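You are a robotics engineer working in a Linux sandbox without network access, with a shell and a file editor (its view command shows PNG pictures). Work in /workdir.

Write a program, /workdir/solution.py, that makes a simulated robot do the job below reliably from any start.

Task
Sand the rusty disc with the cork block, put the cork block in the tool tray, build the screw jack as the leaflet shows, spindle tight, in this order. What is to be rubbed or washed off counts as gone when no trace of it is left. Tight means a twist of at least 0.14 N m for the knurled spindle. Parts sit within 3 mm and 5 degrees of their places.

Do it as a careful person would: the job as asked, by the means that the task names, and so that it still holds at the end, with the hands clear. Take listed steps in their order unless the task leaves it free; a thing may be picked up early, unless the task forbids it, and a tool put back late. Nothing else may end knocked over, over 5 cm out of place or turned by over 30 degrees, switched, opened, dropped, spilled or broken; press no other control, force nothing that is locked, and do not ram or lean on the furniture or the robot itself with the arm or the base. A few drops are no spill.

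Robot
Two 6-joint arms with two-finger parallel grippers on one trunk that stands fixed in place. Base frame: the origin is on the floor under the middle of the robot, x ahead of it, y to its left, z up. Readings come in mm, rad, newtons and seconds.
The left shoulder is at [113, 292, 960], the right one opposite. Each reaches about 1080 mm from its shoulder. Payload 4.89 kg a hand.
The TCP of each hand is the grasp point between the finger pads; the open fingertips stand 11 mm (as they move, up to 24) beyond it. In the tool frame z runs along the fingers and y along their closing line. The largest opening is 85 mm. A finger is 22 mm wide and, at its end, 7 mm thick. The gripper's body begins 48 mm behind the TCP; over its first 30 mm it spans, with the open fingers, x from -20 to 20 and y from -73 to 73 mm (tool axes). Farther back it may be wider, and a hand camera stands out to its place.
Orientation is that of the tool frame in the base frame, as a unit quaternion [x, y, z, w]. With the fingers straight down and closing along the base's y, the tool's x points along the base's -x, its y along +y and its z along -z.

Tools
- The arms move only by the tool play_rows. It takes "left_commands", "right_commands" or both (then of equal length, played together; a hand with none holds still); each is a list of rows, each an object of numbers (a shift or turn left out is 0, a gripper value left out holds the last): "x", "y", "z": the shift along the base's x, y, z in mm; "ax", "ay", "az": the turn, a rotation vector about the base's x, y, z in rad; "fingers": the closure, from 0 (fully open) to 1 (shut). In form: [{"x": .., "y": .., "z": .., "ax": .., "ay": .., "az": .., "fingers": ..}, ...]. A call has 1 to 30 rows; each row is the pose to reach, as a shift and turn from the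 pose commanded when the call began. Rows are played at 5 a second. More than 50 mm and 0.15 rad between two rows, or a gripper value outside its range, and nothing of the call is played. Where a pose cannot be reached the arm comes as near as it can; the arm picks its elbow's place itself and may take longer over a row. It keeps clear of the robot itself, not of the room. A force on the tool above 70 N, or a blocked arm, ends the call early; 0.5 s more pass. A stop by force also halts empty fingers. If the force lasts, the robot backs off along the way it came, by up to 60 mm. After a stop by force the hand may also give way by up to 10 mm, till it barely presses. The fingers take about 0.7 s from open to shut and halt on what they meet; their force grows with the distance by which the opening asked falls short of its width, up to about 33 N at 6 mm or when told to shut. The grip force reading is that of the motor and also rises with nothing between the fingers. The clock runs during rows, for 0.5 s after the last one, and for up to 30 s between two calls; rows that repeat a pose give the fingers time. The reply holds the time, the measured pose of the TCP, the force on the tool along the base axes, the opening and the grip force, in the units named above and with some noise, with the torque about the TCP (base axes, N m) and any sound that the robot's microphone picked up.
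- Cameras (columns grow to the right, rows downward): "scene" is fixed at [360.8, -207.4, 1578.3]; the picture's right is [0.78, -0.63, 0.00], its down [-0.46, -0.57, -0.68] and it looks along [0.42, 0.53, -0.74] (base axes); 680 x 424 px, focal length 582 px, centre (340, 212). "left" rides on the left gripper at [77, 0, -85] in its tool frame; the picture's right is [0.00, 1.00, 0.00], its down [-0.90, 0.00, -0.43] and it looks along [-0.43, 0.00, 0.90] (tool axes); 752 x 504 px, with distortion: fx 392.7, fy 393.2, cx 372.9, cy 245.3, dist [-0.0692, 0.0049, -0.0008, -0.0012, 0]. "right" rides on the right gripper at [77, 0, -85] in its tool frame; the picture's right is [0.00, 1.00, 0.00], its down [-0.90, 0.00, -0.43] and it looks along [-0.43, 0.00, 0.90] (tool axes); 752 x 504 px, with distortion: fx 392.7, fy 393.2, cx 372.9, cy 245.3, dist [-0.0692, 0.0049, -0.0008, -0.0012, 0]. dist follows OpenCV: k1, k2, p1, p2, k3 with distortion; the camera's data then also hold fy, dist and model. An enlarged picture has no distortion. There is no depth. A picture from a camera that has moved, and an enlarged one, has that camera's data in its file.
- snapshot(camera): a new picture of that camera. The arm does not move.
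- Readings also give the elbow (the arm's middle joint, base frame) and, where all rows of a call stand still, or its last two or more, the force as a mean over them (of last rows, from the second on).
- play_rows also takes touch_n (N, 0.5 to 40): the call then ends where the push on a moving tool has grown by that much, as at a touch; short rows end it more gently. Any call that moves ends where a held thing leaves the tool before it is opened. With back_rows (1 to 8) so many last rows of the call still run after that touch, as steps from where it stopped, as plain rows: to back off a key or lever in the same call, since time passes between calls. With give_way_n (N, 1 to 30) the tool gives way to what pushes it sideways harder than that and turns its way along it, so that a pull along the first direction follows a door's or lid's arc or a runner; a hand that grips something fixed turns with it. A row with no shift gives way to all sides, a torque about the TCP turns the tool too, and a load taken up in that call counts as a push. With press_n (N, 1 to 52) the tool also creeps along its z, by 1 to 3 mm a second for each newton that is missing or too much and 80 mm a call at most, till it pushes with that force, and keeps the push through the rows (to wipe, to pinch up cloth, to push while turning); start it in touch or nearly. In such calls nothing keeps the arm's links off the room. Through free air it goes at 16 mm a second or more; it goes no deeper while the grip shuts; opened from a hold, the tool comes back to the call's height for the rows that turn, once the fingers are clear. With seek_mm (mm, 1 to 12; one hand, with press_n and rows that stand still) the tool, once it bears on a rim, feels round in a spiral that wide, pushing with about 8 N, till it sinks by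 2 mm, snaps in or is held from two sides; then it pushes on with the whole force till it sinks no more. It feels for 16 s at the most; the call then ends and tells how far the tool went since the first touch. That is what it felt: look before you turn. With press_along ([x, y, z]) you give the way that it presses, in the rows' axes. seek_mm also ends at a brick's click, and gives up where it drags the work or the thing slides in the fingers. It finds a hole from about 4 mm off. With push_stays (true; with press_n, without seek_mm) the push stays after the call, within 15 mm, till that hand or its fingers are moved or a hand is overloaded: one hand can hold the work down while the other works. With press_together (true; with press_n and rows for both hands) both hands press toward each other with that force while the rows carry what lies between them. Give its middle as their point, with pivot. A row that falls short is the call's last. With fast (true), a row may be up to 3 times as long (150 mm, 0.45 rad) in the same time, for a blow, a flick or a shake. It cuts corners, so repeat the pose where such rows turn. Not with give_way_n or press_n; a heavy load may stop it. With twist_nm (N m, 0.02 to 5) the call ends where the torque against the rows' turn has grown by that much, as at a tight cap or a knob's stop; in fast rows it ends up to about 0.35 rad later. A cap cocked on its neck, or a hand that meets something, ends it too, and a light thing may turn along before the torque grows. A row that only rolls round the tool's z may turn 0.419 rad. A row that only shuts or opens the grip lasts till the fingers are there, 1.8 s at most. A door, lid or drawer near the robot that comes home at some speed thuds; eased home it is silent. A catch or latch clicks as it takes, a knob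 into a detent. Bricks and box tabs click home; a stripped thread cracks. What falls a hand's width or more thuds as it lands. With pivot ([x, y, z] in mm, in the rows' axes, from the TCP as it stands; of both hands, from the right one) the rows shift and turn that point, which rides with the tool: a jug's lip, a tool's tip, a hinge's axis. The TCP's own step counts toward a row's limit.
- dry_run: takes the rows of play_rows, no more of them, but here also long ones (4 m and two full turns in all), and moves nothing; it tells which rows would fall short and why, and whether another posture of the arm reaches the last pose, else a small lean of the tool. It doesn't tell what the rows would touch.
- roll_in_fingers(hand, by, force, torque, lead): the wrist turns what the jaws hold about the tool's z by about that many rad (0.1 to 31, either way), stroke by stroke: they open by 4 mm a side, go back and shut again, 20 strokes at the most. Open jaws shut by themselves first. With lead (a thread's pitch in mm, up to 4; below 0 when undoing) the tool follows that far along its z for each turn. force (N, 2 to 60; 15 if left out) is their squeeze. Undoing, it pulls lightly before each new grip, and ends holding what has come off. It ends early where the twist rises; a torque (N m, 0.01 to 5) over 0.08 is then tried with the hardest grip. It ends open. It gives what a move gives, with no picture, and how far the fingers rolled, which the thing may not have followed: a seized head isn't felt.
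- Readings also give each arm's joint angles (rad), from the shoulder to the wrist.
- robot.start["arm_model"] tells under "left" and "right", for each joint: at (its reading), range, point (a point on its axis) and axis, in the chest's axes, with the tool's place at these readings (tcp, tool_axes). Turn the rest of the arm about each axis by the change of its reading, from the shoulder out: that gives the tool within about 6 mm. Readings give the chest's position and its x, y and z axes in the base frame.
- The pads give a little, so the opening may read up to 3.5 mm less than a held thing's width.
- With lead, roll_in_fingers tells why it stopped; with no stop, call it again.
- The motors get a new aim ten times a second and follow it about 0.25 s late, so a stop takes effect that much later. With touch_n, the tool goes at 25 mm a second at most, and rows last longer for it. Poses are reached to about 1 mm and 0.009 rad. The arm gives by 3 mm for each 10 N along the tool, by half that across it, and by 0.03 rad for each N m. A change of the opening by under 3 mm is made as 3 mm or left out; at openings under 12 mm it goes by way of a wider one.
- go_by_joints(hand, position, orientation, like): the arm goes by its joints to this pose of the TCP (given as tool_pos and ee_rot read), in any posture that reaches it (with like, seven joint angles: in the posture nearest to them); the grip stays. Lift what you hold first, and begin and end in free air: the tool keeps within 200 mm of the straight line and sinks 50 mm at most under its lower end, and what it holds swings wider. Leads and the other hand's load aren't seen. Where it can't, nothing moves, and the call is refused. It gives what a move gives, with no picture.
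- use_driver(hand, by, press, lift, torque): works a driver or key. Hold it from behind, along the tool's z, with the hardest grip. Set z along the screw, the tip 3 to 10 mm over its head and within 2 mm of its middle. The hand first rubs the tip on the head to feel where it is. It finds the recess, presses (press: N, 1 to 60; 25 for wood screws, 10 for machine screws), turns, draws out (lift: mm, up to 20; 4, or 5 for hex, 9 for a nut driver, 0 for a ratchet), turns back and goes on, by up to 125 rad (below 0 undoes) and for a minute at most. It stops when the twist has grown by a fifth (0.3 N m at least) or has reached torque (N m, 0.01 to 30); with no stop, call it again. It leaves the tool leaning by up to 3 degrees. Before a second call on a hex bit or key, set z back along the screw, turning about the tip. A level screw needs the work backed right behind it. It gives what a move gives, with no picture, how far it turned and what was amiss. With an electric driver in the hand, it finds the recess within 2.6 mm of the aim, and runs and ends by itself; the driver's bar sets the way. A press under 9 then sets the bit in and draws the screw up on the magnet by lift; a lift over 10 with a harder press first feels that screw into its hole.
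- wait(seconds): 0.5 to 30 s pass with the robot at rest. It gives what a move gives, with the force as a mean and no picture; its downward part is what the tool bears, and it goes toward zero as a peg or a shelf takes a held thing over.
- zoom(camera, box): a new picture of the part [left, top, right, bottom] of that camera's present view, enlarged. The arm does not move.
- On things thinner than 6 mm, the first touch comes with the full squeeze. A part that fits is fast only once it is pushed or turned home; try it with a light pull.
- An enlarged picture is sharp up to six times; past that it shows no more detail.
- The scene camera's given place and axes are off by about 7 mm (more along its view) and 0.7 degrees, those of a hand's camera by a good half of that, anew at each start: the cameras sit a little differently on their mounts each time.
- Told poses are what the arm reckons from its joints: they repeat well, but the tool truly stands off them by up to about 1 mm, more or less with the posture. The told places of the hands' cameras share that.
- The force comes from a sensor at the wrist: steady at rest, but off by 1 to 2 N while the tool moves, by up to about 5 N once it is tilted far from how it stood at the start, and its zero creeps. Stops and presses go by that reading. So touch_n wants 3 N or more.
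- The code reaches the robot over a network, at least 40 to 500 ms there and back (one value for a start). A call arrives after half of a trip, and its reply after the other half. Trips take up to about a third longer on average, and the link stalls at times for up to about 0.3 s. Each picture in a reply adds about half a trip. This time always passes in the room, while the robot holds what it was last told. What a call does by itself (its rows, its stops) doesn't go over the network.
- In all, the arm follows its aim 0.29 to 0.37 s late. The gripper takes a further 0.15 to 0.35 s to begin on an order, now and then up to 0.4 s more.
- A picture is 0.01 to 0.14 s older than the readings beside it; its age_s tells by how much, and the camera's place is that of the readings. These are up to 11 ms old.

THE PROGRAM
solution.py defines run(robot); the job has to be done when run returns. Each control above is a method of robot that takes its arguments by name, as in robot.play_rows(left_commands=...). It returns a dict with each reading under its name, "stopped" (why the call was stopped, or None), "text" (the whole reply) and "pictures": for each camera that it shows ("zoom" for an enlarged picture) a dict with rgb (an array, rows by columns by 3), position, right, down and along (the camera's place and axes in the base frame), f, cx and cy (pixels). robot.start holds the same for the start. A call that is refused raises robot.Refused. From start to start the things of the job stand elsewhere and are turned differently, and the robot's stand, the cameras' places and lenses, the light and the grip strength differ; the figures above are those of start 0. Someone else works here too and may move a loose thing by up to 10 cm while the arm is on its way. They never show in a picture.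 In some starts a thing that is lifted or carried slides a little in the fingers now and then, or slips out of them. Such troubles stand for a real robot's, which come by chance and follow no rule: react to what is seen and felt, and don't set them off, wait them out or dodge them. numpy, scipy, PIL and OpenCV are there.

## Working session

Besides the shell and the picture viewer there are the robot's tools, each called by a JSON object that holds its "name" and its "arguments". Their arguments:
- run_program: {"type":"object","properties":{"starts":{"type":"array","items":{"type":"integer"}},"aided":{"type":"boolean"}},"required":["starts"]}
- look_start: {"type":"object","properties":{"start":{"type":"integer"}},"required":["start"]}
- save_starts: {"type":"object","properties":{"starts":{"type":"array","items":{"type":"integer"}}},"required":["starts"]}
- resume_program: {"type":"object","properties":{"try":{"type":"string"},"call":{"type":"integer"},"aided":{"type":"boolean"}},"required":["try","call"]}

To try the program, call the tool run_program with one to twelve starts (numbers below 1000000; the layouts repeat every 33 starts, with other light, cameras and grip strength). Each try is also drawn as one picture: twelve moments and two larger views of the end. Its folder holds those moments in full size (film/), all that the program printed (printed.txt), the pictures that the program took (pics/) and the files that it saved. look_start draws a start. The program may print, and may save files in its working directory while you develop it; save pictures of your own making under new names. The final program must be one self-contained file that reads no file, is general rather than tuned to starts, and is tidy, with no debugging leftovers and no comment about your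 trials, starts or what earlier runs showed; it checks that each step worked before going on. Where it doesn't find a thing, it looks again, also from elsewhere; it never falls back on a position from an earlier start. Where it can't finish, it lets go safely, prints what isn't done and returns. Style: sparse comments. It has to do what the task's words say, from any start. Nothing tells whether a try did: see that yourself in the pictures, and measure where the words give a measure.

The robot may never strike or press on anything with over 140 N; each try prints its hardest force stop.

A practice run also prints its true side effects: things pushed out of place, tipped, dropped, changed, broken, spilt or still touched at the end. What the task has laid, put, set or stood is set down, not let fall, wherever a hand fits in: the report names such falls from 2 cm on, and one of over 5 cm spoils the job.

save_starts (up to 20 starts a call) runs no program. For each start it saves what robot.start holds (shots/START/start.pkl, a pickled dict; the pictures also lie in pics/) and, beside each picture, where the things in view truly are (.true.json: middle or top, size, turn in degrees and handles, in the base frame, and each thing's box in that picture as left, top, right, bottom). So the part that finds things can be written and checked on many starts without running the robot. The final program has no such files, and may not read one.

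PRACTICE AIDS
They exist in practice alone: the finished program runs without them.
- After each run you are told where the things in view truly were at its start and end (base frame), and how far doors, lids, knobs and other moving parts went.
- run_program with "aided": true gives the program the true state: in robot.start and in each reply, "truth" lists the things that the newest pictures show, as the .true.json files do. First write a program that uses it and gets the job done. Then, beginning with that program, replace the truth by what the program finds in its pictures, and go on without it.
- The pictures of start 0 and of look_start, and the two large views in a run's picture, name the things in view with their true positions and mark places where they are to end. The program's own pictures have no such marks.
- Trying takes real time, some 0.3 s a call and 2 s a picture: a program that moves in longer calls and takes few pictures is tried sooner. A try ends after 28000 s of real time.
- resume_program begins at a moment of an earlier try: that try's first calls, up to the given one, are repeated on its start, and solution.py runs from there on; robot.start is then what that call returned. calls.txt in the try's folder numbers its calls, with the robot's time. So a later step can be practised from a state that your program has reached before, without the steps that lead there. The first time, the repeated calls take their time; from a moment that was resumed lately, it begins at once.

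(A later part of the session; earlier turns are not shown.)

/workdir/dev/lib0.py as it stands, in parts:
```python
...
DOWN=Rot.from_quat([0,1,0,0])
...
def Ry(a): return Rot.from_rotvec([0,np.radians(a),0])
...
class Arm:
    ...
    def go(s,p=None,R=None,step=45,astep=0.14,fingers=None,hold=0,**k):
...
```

```bash
cd /workdir/runs/004_start2; ls . pics film; head -c 2500 printed.txt; cat calls.txt
```

```text
.:
calls.txt
film
film.png
pics
printed.txt
solution.py

film:
00_0s.png
01_0s.png
02_6s.png
03_6s.png
04_6s.png
05_6s.png
06_13s.png
07_13s.png
08_13s.png
09_13s.png
10_17s.png
11_17s.png

pics:
000_left.json
000_left.png
000_right.json
000_right.png
000_scene.json
000_scene.png
001_zoom.json
001_zoom.png
003_left.json
003_left.png
005_left.json
005_left.png
008_left.json
008_left.png
010_left.json
010_left.png
012_left.json
012_left.png
016_left.json
016_left.png
018_left.json
018_left.png
021_left.json
021_left.png
['Refused', 'start']
2.12 times; it has an f, cx and cy of its own dict_keys(['stopped', 'text', '2.12 times; it has an f, cx and cy of its own', 'truth', 'pictures']) {'position': array([ 377.2,  375. , 1690.6]), 'right': array([-0.2605, -0.9655,  0.    ]), 'down': array([-0.8828,  0.2382, -0.4048]), 'along': array([ 0.3908, -0.1055, -0.9144]), 'f': 1234.8, 'cx': 520.2, 'cy': 449.4, 'age_s': 0.019} (424, 680, 3)
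t: 2.2
left_tool_pos: [700.3, 329.3, 999.8]
left_ee_rot: [0.0, 1.0, 0.001, -0.002]
left_contact_force: [0.0, 0.2, 0.4]
left_ft_torque: [-0.05, 0.01, -0.02]
left_finger_gap: 85.1
left_grip_force: 0.0
left_joint angles: [-0.068, 0.38, 0.0, 1.48, 1.859, 1.573, -0.068]
left_elbow: [217.9, 424.0, 1354.8]
right_tool_pos: [559.2, -35.6, 1045.4]
right_ee_rot: [0.0, 1.0, 0.0, 0.001]
right_contact_force: [-0.4, -0.4, 0.1]
right_ft_torque: [0.06, -0.06, 0.01]
right_finger_gap: 85.1
right_grip_force: 0.1
right_joint angles: [0.442, 0.312, 0.0, 1.456, 1.77, 1.571, 0.442]
right_elbow: [175.0, -358.1, 1364.0]
left joints allow a turn about the tool's z of: [2.967, -3.142]
chest position: [-0.1, 0.1, 960.1]
chest axes: [[1.0, -0.0001, 0.0], [0.0001, 1.0, 0.0], [0.0, 0.0, 1.0]] dict_keys([])
[{'name': 'cork block', 'centre': [720.0, 290.0, 756.0], 'size': [80.0, 48.0, 32.0], 'yaw': -175.0, 'tilt': 0, 'foot_top_z': [740.0, 772.0]}, {'name': 'rusty disc', 'centre': [805.0, 175.0, 763.0], 'size': [50.0, 50.0, 7.0], 'yaw': 0.0, 'tilt': 0, 'foot_top_z': [760.0, 767.0]}, {'name': 'tool tray', 'top': [687.0, 154.0, 744.0], 'size': [89.0, 119.0], 'yaw': 4.0}, {'name': 'thrust ring', 'centre': [754.0, 485.0, 773.0], 'size': [32.0, 32.0, 11.0], 'yaw': -97.0, 'tilt': 0, 'foot_top_z': [768.0, 779.0]}, {'name': 'jack saddle', 'centre': [800.0, 393.0, 754.0], 'size': [58.0, 58.0, 28.0], 'yaw': -83.0, 'tilt': 0, 'foot_top_z': [740.0, 767.0]}, {'name': 'knurled spindle', 'centre': [672.0, 375.0, 760.0], 'size': [40.0, 40.0, 68.0], 'yaw': 35.0, 'tilt': 90, 'foot_top_z': [740.0, 780.0]}, {'name': 'vice screw bar', 'centre': [430.0, 585.0, 846.0], 'handles': [[430.0, 583.0, 846.0]], 'moves': 'turns', 'axis': [0.0, 1.0, 0.0], 'pivot': [430.0, 601.0, 846.0], 'now': 0.0, 'shut_open': [0.0, 200.0]}, {'name': 'vice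 jaw', 'centre': [430.0, 660.0, 870.0], 'moves': 'slides', 'axis': [0.0, -1.0, 0.0], 'now': 0.0, 'shut_open': [0.0, 80.0]}, {'name': 'tool tray', 'centre': [687.0, 154.0, 747.0], 'size': [95.0, 125.0, 14.0], 'yaw': 4.0, 'tilt': 0, 'foot_top_z': [740.0, 754.0]}]
taken
t: 4.0
lef1 0.1 s zoom
2 2.2 s play_rows
3 2.4 s snapshot
4 4.0 s play_rows
5 4.2 s snapshot
6 5.8 s play_rows
7 6.0 s snapshot
8 7.5 s play_rows
9 7.6 s snapshot
10 9.1 s play_rows
11 9.2 s snapshot
12 10.7 s play_rows
13 12.7 s play_rows
14 12.8 s snapshot
15 14.1 s play_rows
16 14.2 s snapshot
17 15.5 s play_rows
18 17.1 s play_rows
19 17.2 s snapshot
```

```bash
cd /workdir; cat > dev/mont.py <<'E'
import sys,cv2,numpy as np,os
out=sys.argv[1]; cols=int(sys.argv[2]); W=int(sys.argv[3]); fs=sys.argv[4:]
ims=[]
for f in fs:
    im=cv2.imread(f); H=int(W*504/752)
    s=min(W/im.shape[1],H/im.shape[0])
    im=cv2.resize(im,None,fx=s,fy=s,interpolation=cv2.INTER_AREA if s<1 else cv2.INTER_CUBIC)
    c=np.zeros((H,W,3),np.uint8); c[:min(H,im.shape[0]),:min(W,im.shape[1])]=im[:H,:W]
    p=f.split('/'); cv2.putText(c,(p[1][4:]+' ' if len(p)>3 else '')+p[-1][:-4],(5,16),0,0.5,(0,255,0),1); ims.append(c)
while len(ims)%cols: ims.append(ims[0]*0)
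cv2.imwrite(out,np.vstack([np.hstack(ims[i:i+cols]) for i in range(0,len(ims),cols)]))
E
python3 dev/mont.py dev/m.png 2 752 runs/004_start2/pics/{005,008,010,012,018,021}_left.png
```

```text
(no output)
```

View /workdir/dev/m.png

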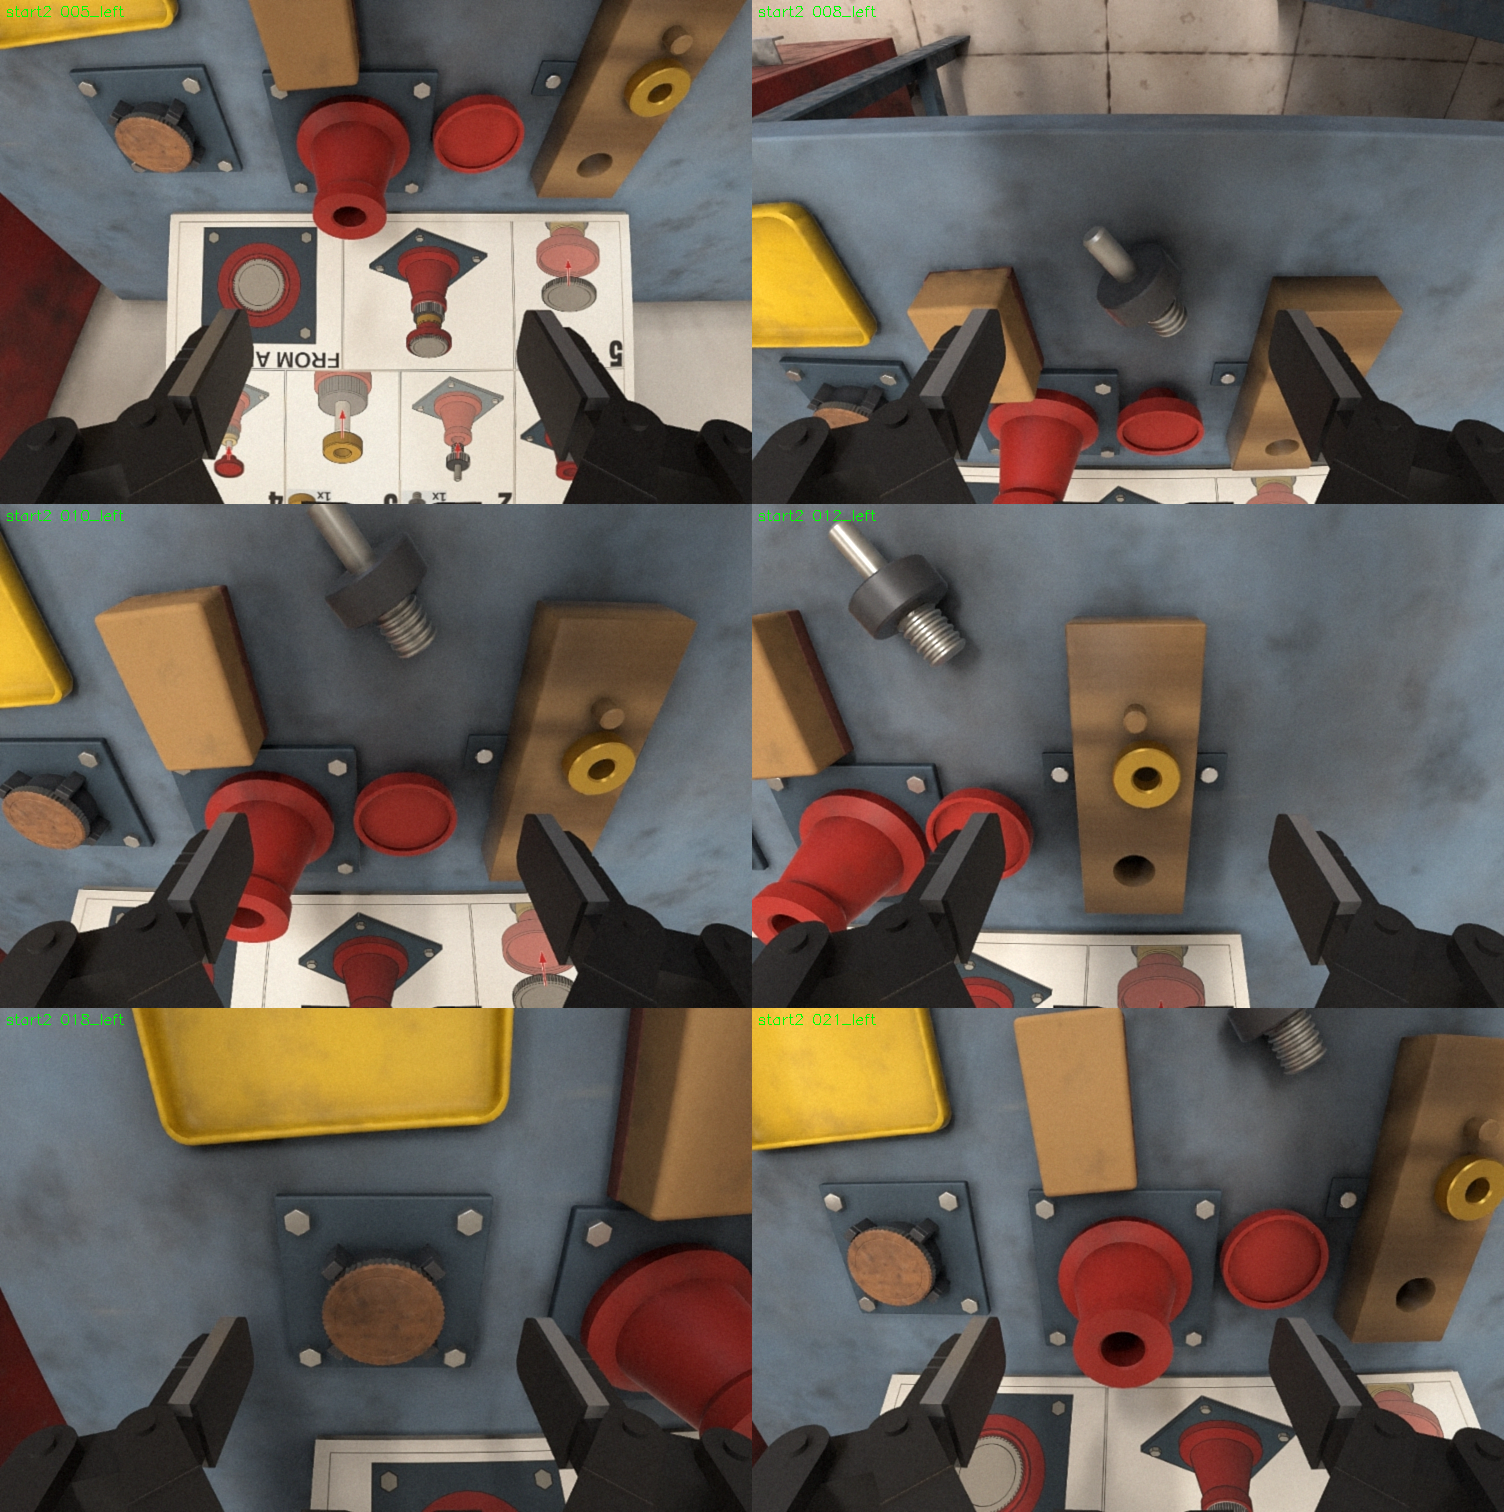

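```bash
cd /workdir; cat >> dev/lib0.py <<'E'
def proj(pic,P):
    d=np.atleast_2d(np.array(P,float))-pic['position']
    x=d@pic['right']/(d@pic['along']); y=d@pic['down']/(d@pic['along'])
    if 'dist' in pic:
        k1,k2,p1,p2,k3=pic['dist']; r2=x*x+y*y; g=1+k1*r2+k2*r2*r2+k3*r2**3
        x,y=x*g+2*p1*x*y+p2*(r2+2*x*x), y*g+p1*(r2+2*y*y)+2*p2*x*y
    return np.stack([pic['f']*x+pic['cx'],pic.get('fy',pic['f'])*y+pic['cy']],-1)
def zoom_at(robot,cam,pic,P,half):
    u,v=proj(pic,P)[0]; r=half*pic['f']/((np.array(P)-pic['position'])@pic['along'])
    H,W=pic['rgb'].shape[:2]
    o=robot.zoom(camera=cam,box=[float(max(0,u-r*1.5)),float(max(0,v-r)),float(min(W,u+r*1.5)),float(min(H,v+r))])
    return o['pictures']['zoom']
E
cat dev/lib0.py > solution.py; cat >> solution.py <<'E'
def run(robot):
    L=Arm(robot,'left')
    for b in [[110,0,260,100],[250,0,400,100],[130,90,290,195],[260,70,410,170]]:
        robot.zoom(camera='scene',box=b)
    def look(p,R,targets):
        L.go(p,R); robot.wait(seconds=0.5)
        pic=robot.snapshot(camera='left')['pictures']['left']
        for P,h in targets: zoom_at(robot,'left',pic,P,h)
    look([660,375,900],DOWN,[([672,375,760],45)])
    look([660,375,830],Ry(15)*DOWN,[([672,375,760],45)])
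    L.go([660,375,900],DOWN)
    look([700,400,800],Ry(-45)*DOWN,[([800,393,754],40),([754,485,773],40)])
    L.go([700,375,900],DOWN)
    look([700,175,800],Ry(-45)*DOWN,[([805,175,760],45)])
    L.go([700,175,900],DOWN)
    look([800,315,900],Ry(15)*DOWN,[([810,315,830],40)])
    look([760,480,850],Ry(15)*DOWN,[([770,480,768],70)])
E
```

```text
(no output)
```

{"name": "run_program", "arguments": {"starts": [2]}}

```text
start 2: the program ran to its end; ended at 27 s after 32 calls; force stops 0; side effects: none; picture: runs/005_start2/film.png
truly, at the start (base frame, mm): cork block middle [720.0, 290.0, 756.0], turned -175.0 degrees; rusty disc middle [805.0, 175.0, 763.0], turned 0.0 degrees; tool tray top [687.0, 154.0, 744.0], turned 4.0 degrees; thrust ring middle [754.0, 485.0, 773.0], turned -97.0 degrees; jack saddle middle [800.0, 393.0, 754.0], turned -83.0 degrees; knurled spindle middle [672.0, 375.0, 760.0], turned 35.0 degrees; vice screw bar middle [430.0, 585.0, 846.0], turned to 0.0 degrees (shut 0.0, open 200.0); vice jaw middle [430.0, 660.0, 870.0], slid to 0.0 (shut 0.0, open 80.0); tool tray middle [687.0, 154.0, 747.0], turned 4.0 degrees
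truly, at the end (base frame, mm): cork block middle [720.0, 290.0, 756.0], turned -175.0 degrees; rusty disc middle [805.0, 175.0, 763.0], turned 0.0 degrees; tool tray top [687.0, 154.0, 744.0], turned 4.0 degrees; thrust ring middle [754.0, 485.0, 773.0], turned -97.0 degrees; jack saddle middle [800.0, 393.0, 754.0], turned -83.0 degrees; knurled spindle middle [672.0, 375.0, 760.0], turned 35.0 degrees; jack leaflet middle [999.0, 348.0, 873.0], turned -90.0 degrees; tool tray middle [687.0, 154.0, 747.0], turned 4.0 degrees
truly, parts that move: vice screw bar turns from 0 (shut) to 200 (open) degrees: 0 at the start, 0 to 0 on the way, 0 at the end; vice jaw slides from 0 (shut) to 80 (open) mm: 0 at the start, 0 to 0 on the way, 0 at the end
```

```bash
cd /workdir; ls runs/005_start2/pics/*zoom.png; python3 dev/mont.py dev/m.png 3 620 runs/005_start2/pics/*zoom.png
```

```text
runs/005_start2/pics/001_zoom.png
runs/005_start2/pics/002_zoom.png
runs/005_start2/pics/003_zoom.png
runs/005_start2/pics/004_zoom.png
runs/005_start2/pics/008_zoom.png
runs/005_start2/pics/013_zoom.png
runs/005_start2/pics/019_zoom.png
runs/005_start2/pics/020_zoom.png
runs/005_start2/pics/026_zoom.png
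runs/005_start2/pics/032_zoom.png
runs/005_start2/pics/036_zoom.png
```

View /workdir/dev/m.png

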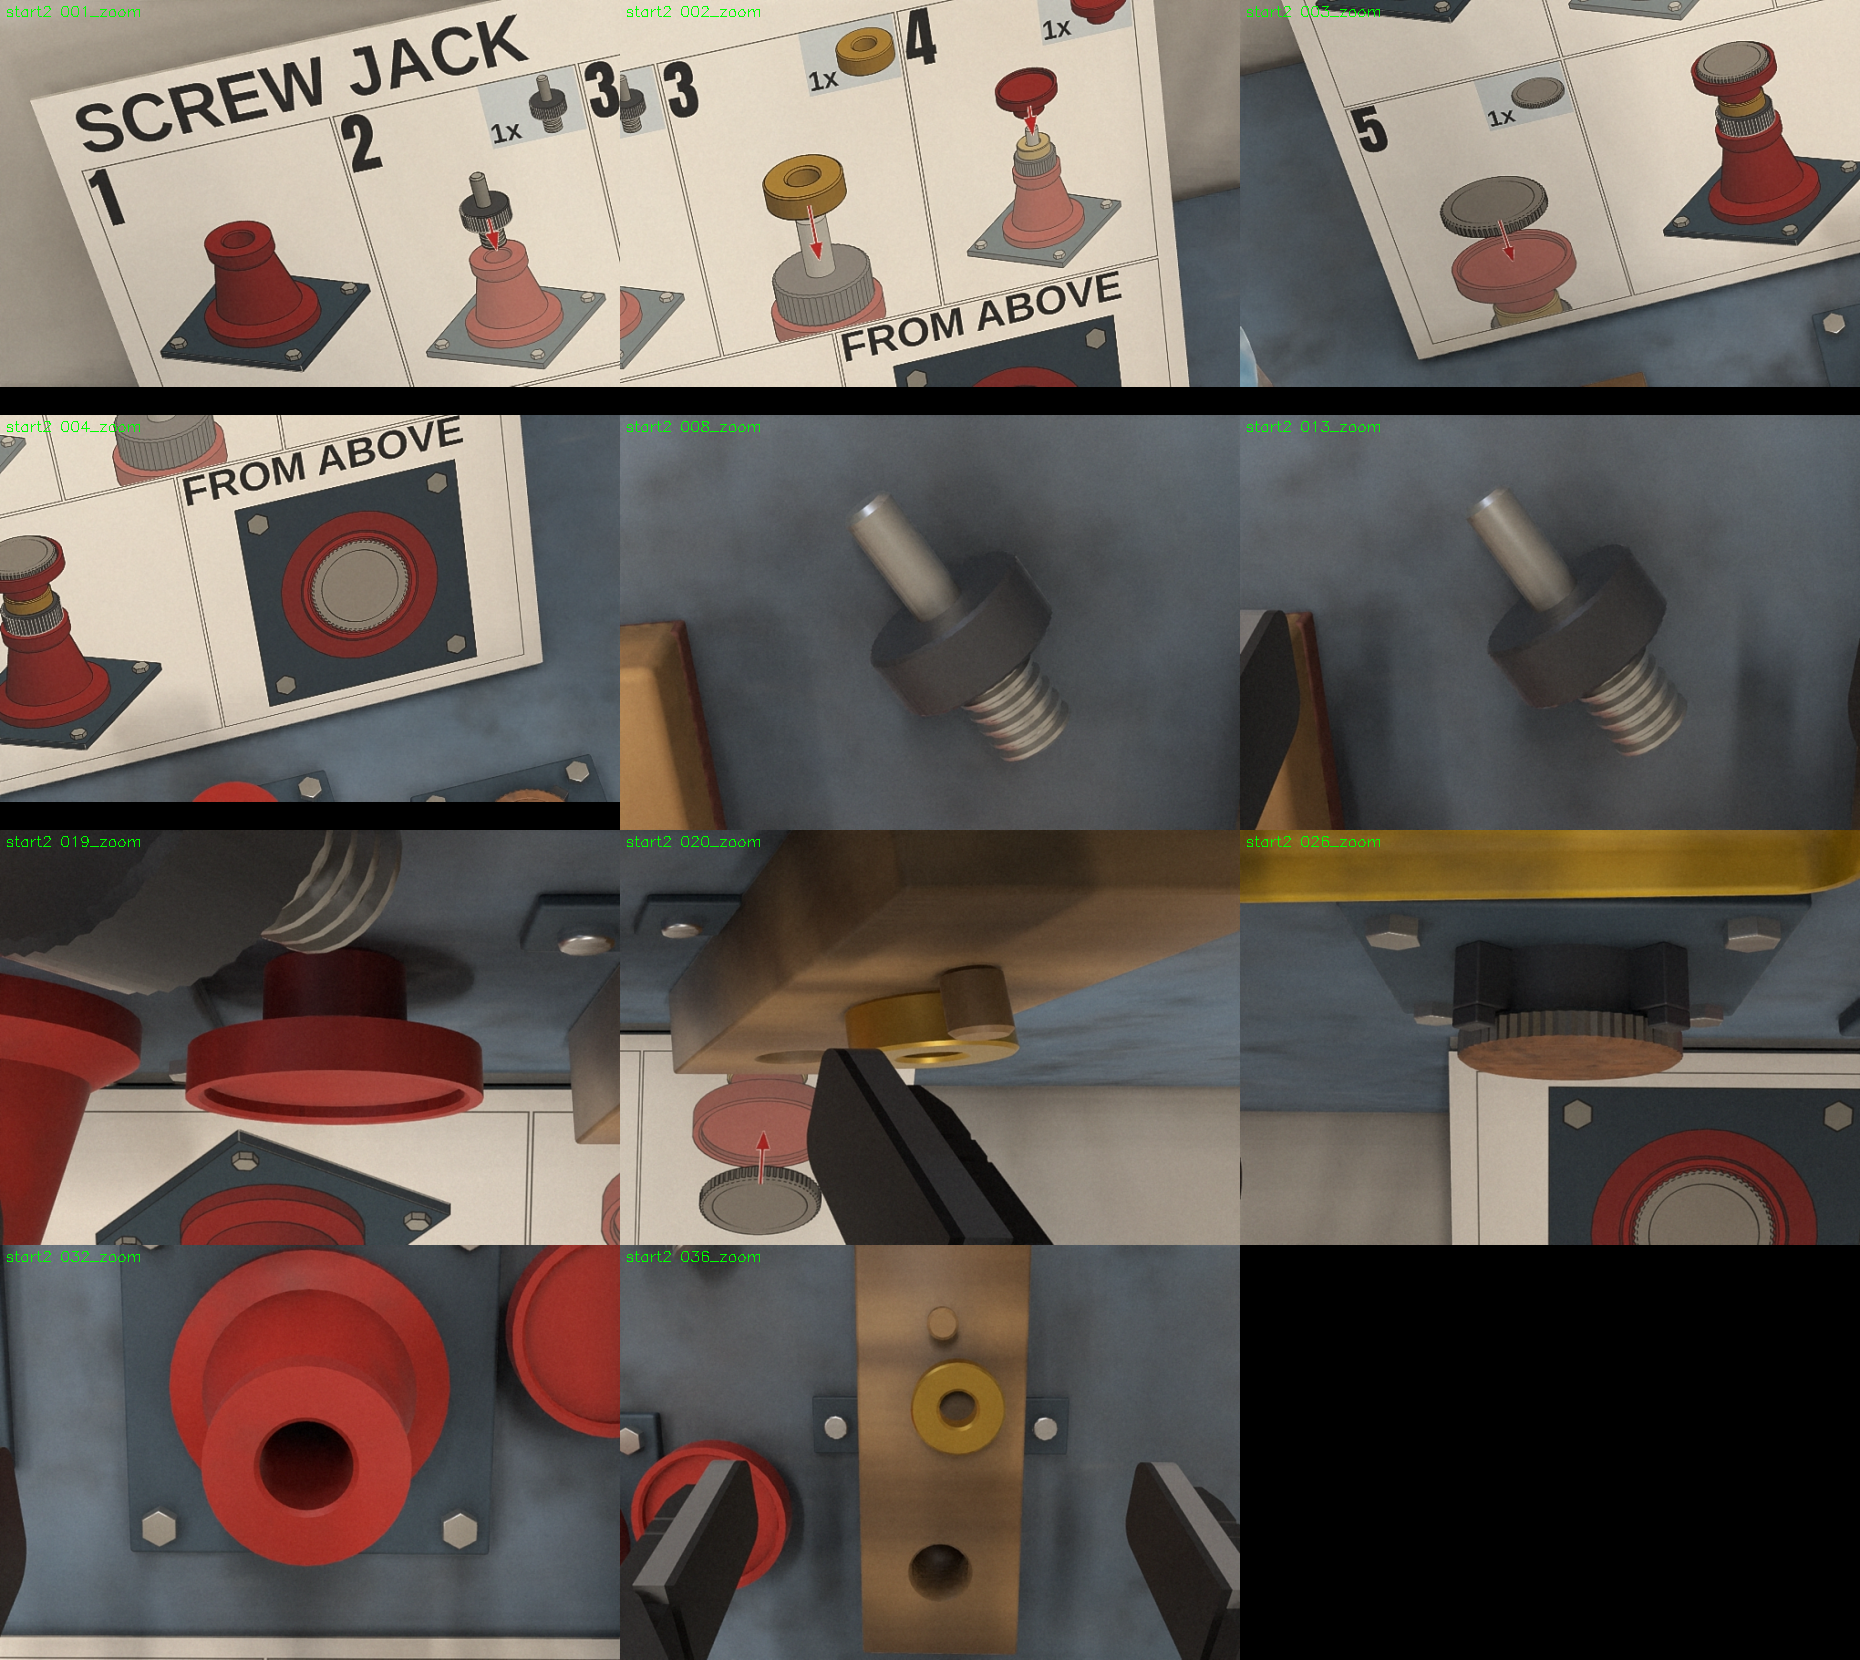

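```bash
cd /workdir; cat > dev/util.py <<'E'
import json,pickle,numpy as np,cv2,sys
sys.path.insert(0,'/workdir/dev')
from lib0 import proj
def load(f):
    f=f[:-4] if f.endswith('.png') else f
    p=json.load(open(f+'.json'))
    for k in ['position','right','down','along','dist']:
        if k in p: p[k]=np.array(p[k],float)
    p['rgb']=cv2.imread(f+'.png')[:,:,::-1].copy(); return p
def start(s): return pickle.load(open(f'/workdir/shots/{s}/start.pkl','rb'))
def truth(s):
    T={}
    for c in ['scene','left','right']:
        for t in json.load(open(f'/workdir/shots/{s}/pics/000_{c}.true.json'))['things']:
            if 'centre' in t: T[t['name']]=t
    return T
def ortho(pic,c,z,hx,hy,res,yaw=0):
    a=np.arange(hx,-hx,-res); b=np.arange(hy,-hy,-res)
    B,A=np.meshgrid(b,a); cs,sn=np.cos(np.radians(yaw)),np.sin(np.radians(yaw))
    P=np.stack([c[0]+A*cs-B*sn,c[1]+A*sn+B*cs,np.full_like(A,z)],-1)
    uv=proj(pic,P.reshape(-1,3)).reshape(*A.shape,2).astype(np.float32)
    return cv2.remap(pic['rgb'],uv[...,0],uv[...,1],cv2.INTER_CUBIC)
def ray(pic,u,v):
    if 'dist' in pic:
        K=np.array([[pic['f'],0,pic['cx']],[0,pic['fy'],pic['cy']],[0,0,1]])
        x,y=cv2.undistortPoints(np.array([[[u,v]]],float),K,pic['dist'])[0,0]
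    else: x,y=(u-pic['cx'])/pic['f'],(v-pic['cy'])/pic['f']
    return pic['along']+x*pic['right']+y*pic['down']
def hit(pic,u,v,z):
    d=ray(pic,u,v); return pic['position']+d*(z-pic['position'][2])/d[2]
def tri(obs):
    A=np.zeros((3,3)); b=np.zeros(3)
    for pic,u,v in obs:
        d=ray(pic,u,v); d/=np.linalg.norm(d); M=np.eye(3)-np.outer(d,d); A+=M; b+=M@pic['position']
    return np.linalg.solve(A,b)
def save(f,ims,cols):
    ims=list(ims)
    while len(ims)%cols: ims.append(ims[0]*0)
    cv2.imwrite(f,np.vstack([np.hstack(ims[i:i+cols]) for i in range(0,len(ims),cols)])[:,:,::-1])
E
cat > dev/o1.py <<'E'
from util import *
ims=[]
for s in range(33):
    st=start(s); d=truth(s)['rusty disc']; yaw=d['yaw']; cs,sn=np.cos(np.radians(yaw)),np.sin(np.radians(yaw))
    c=np.array(d['centre'][:2])+np.array([[cs,-sn],[sn,cs]])@[-50,160]
    im=ortho(st['pictures']['scene'],c,755,200,380,1.9,yaw).copy()
    cv2.putText(im,str(s),(5,20),0,0.7,(0,255,0),2); ims.append(im)
save('dev/m.png',ims,5)
E
PYTHONPATH=dev python3 dev/o1.py
```

```text
Traceback (most recent call last):
  File "/workdir/dev/o1.py", line 1, in <module>
    from util import *
  File "/workdir/dev/util.py", line 1, in <module>
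    import json,pickle,numpy as np,cv2,sys
ModuleNotFoundError: No module named 'cv2'
```

View /workdir/dev/m.png

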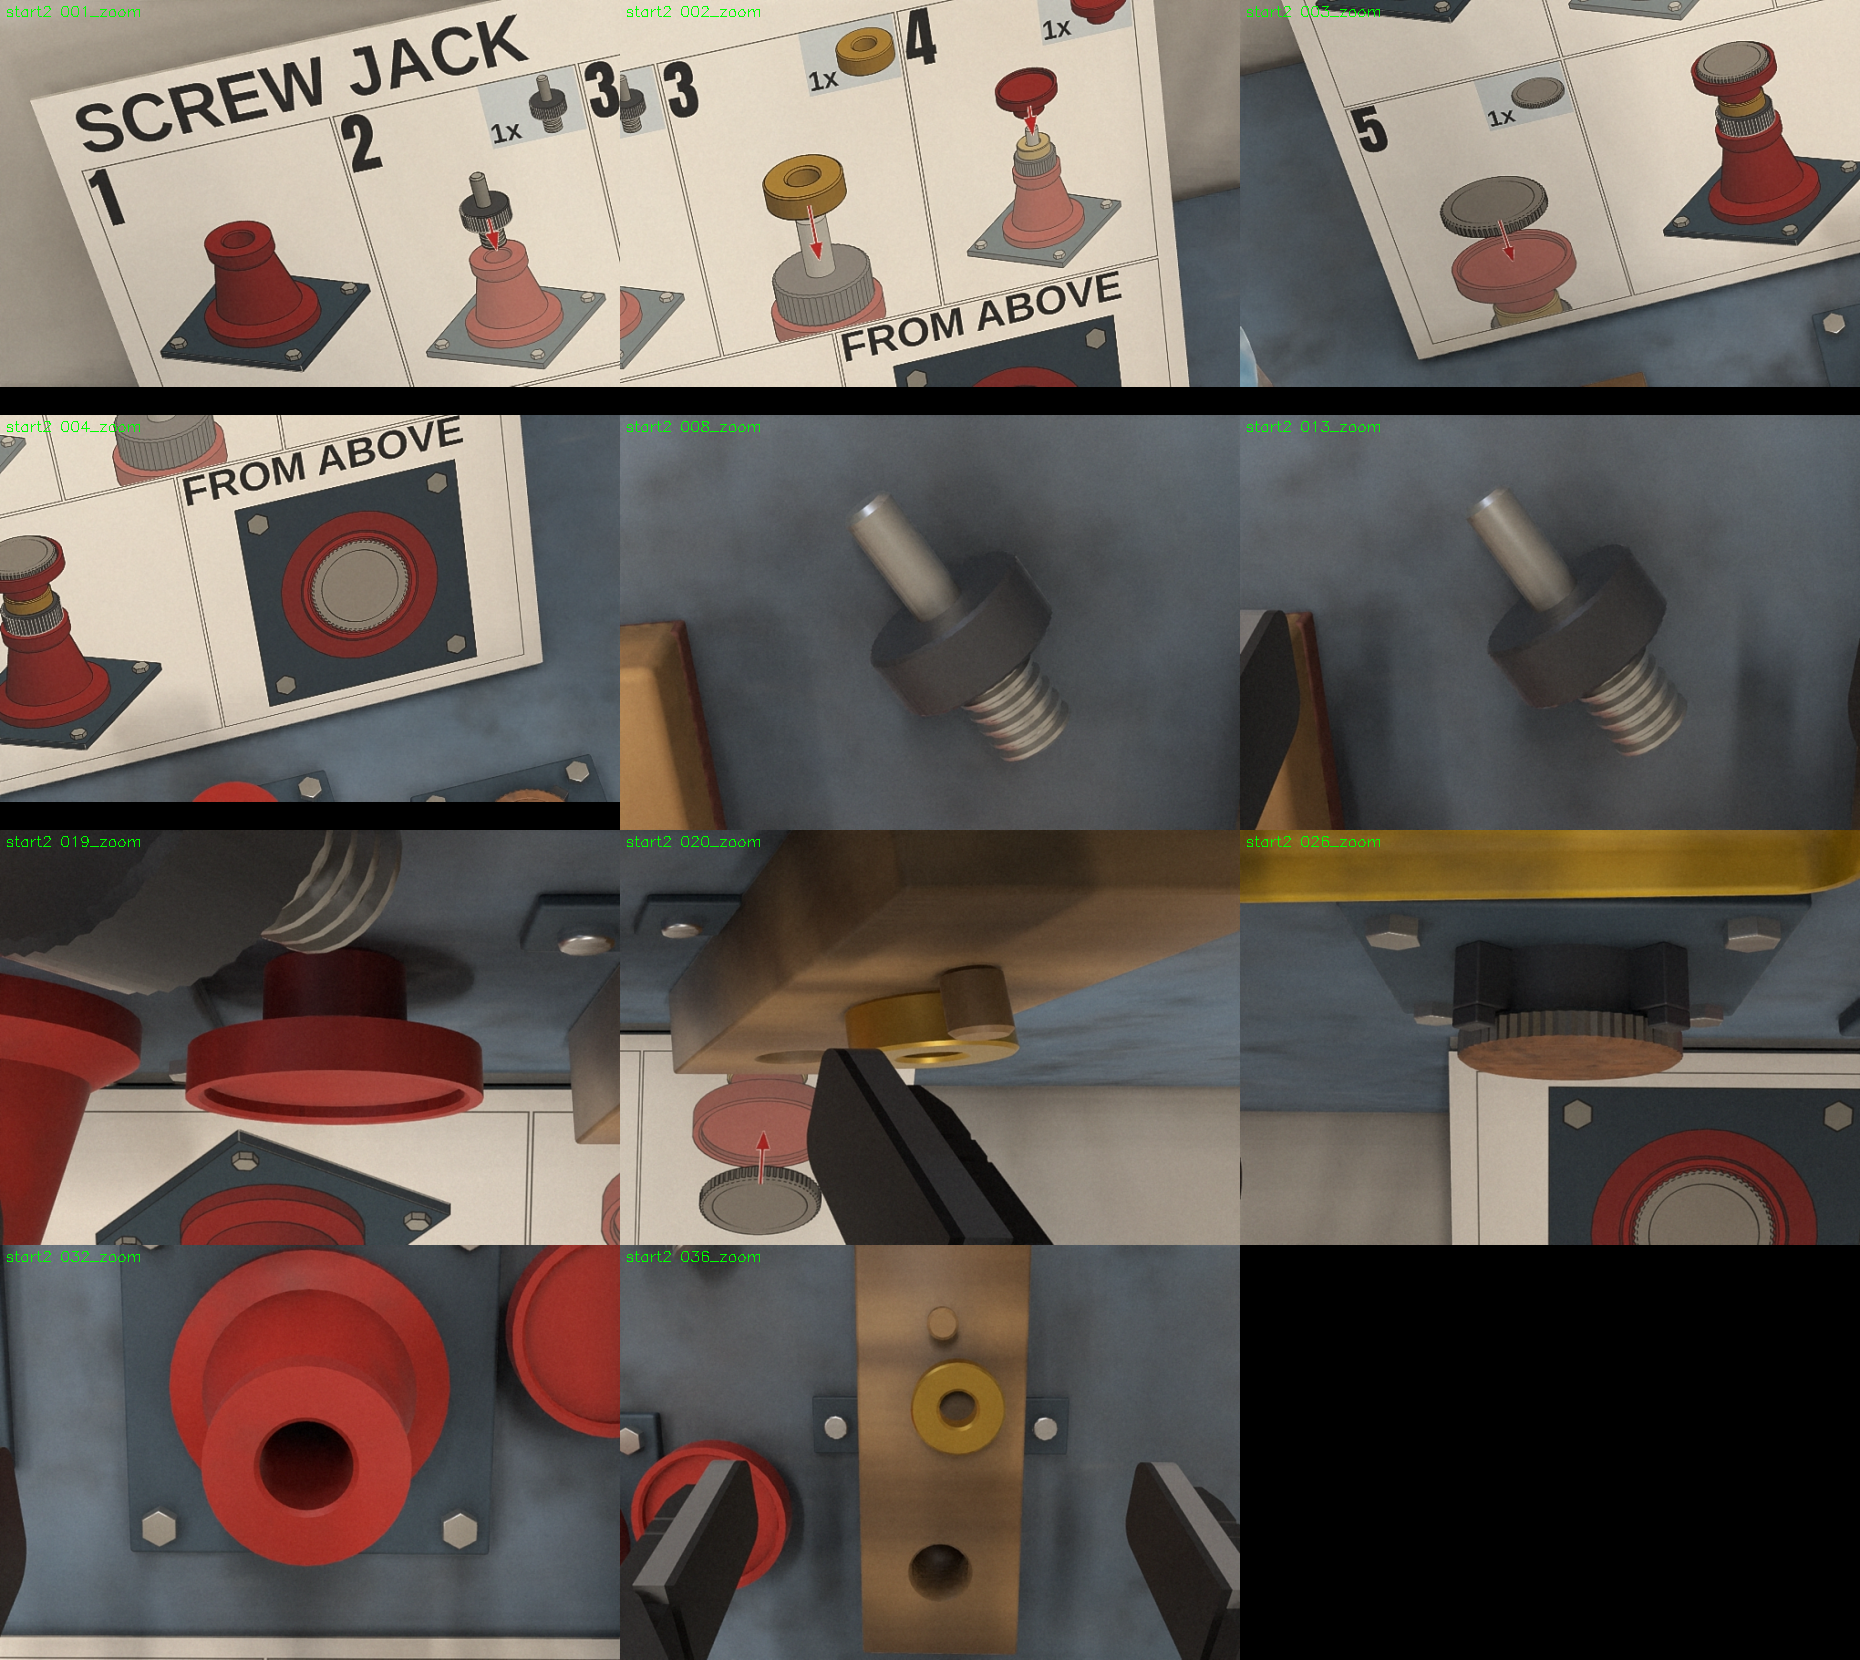

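```bash
cd /workdir; python3 dev/o1.py && echo ok
```

```text
ok
```

View /workdir/dev/m.png

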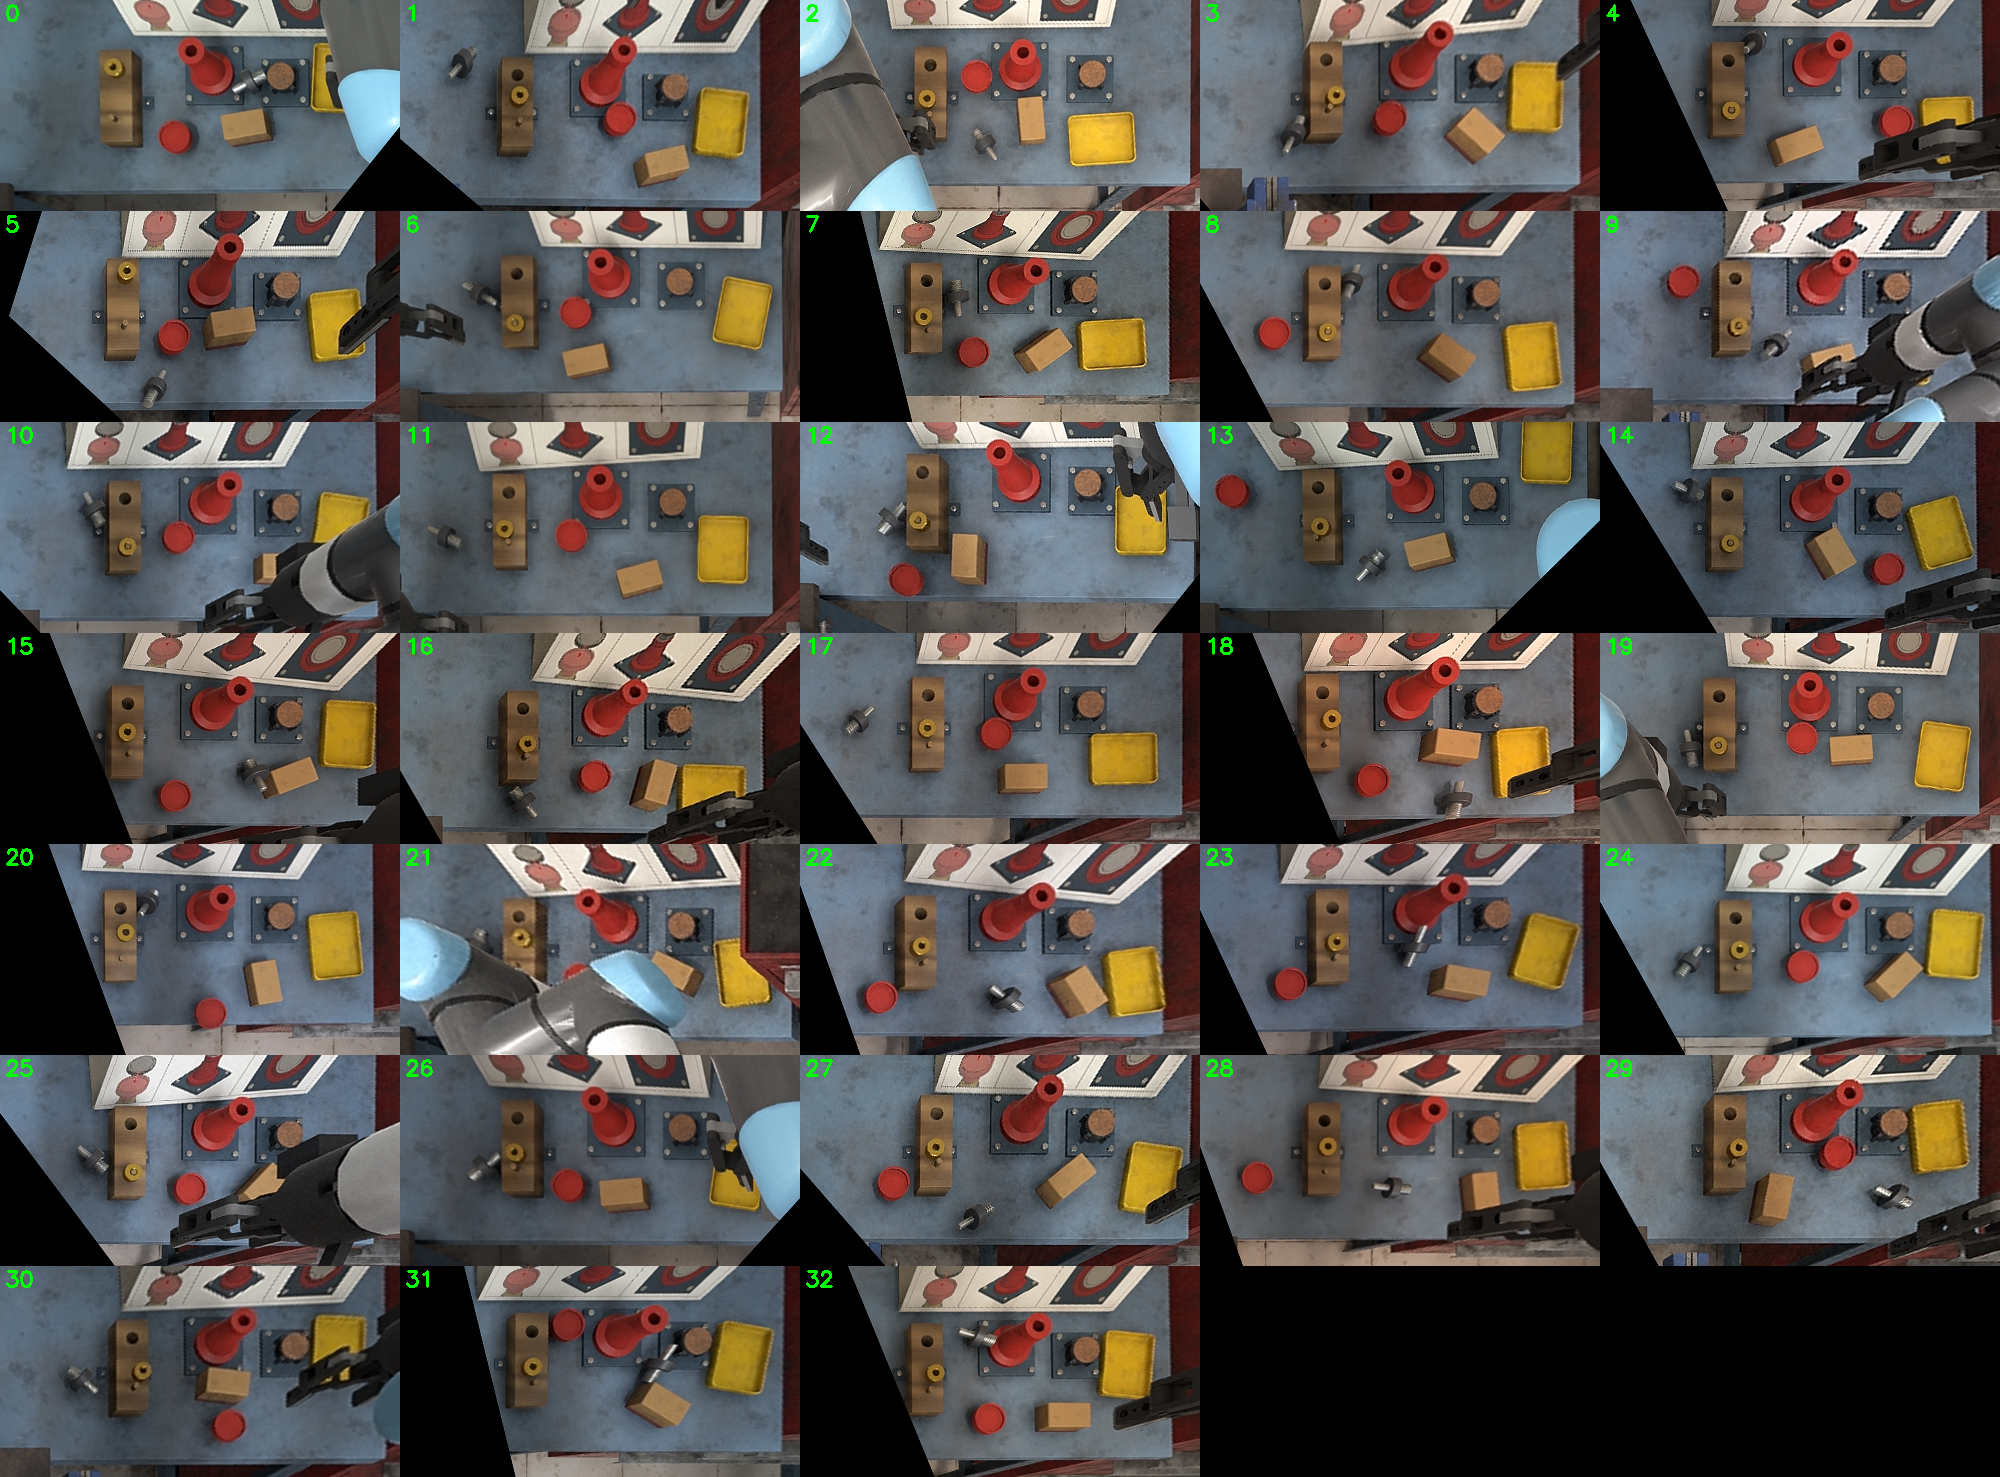

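```bash
cd /workdir; cat > dev/o2.py <<'E'
from util import *
def grid(im,hx,hy,res,st=10):
    im=im.copy()
    for k in range(-int(hx//st),int(hx//st)+1):
        v=int(round((hx-k*st)/res)); im[max(0,min(v,len(im)-1)),::3]=(0,255,0); cv2.putText(im,str(k*st),(0,v),0,0.4,(255,255,0),1)
    for k in range(-int(hy//st),int(hy//st)+1):
        u=int(round((hy-k*st)/res)); im[::3,max(0,min(u,im.shape[1]-1))]=(0,255,0); cv2.putText(im,str(k*st),(u,12),0,0.4,(255,255,0),1)
    return im
if __name__=='__main__':
    D='runs/005_start2/pics/'
    ims=[grid(ortho(load(D+'013_zoom'),[672,375],760,45,45,0.15,35),45,45,0.15),
     grid(ortho(load(D+'036_zoom'),[770,480],768,90,90,0.3,0),90,90,0.3)]
    # side views: vertical plane through the axis
    def side(pic,c,zc,h,res):
        d=np.array(c)-pic['position'][:2]; d/=np.linalg.norm(d); r=np.array([-d[1],d[0]])
        a=np.arange(h,-h,-res); B,A=np.meshgrid(a,a)
        P=np.stack([c[0]+B*r[0],c[1]+B*r[1],zc+A],-1)
        uv=proj(pic,P.reshape(-1,3)).reshape(*A.shape,2).astype(np.float32)
        return grid(cv2.remap(pic['rgb'],uv[...,0],uv[...,1],cv2.INTER_CUBIC),h,h,res)
    ims.append(side(load(D+'019_zoom'),[800,393],760,45,0.15))
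    ims.append(side(load(D+'026_zoom'),[805,175],760,45,0.15))
    import glob
    p4='runs/004_start2/pics/'
    ims.append(side(load(p4+'005_left'),[810,315],790,90,0.3))
    ims.append(grid(ortho(load(D+'032_zoom'),[810,315],830,45,45,0.15,0),45,45,0.15))
    save('dev/m.png',[i[:600,:600] for i in ims],3)
    a,b,c=load(p4+'005_left'),load(p4+'021_left'),load(p4+'010_left')
    print(tri([(a,349,215),(b,1123-752,1348-1008),(c,244,917-504)]))
E
python3 dev/o2.py
```

```text
[820.84369571 314.5855802  812.10479736]
```

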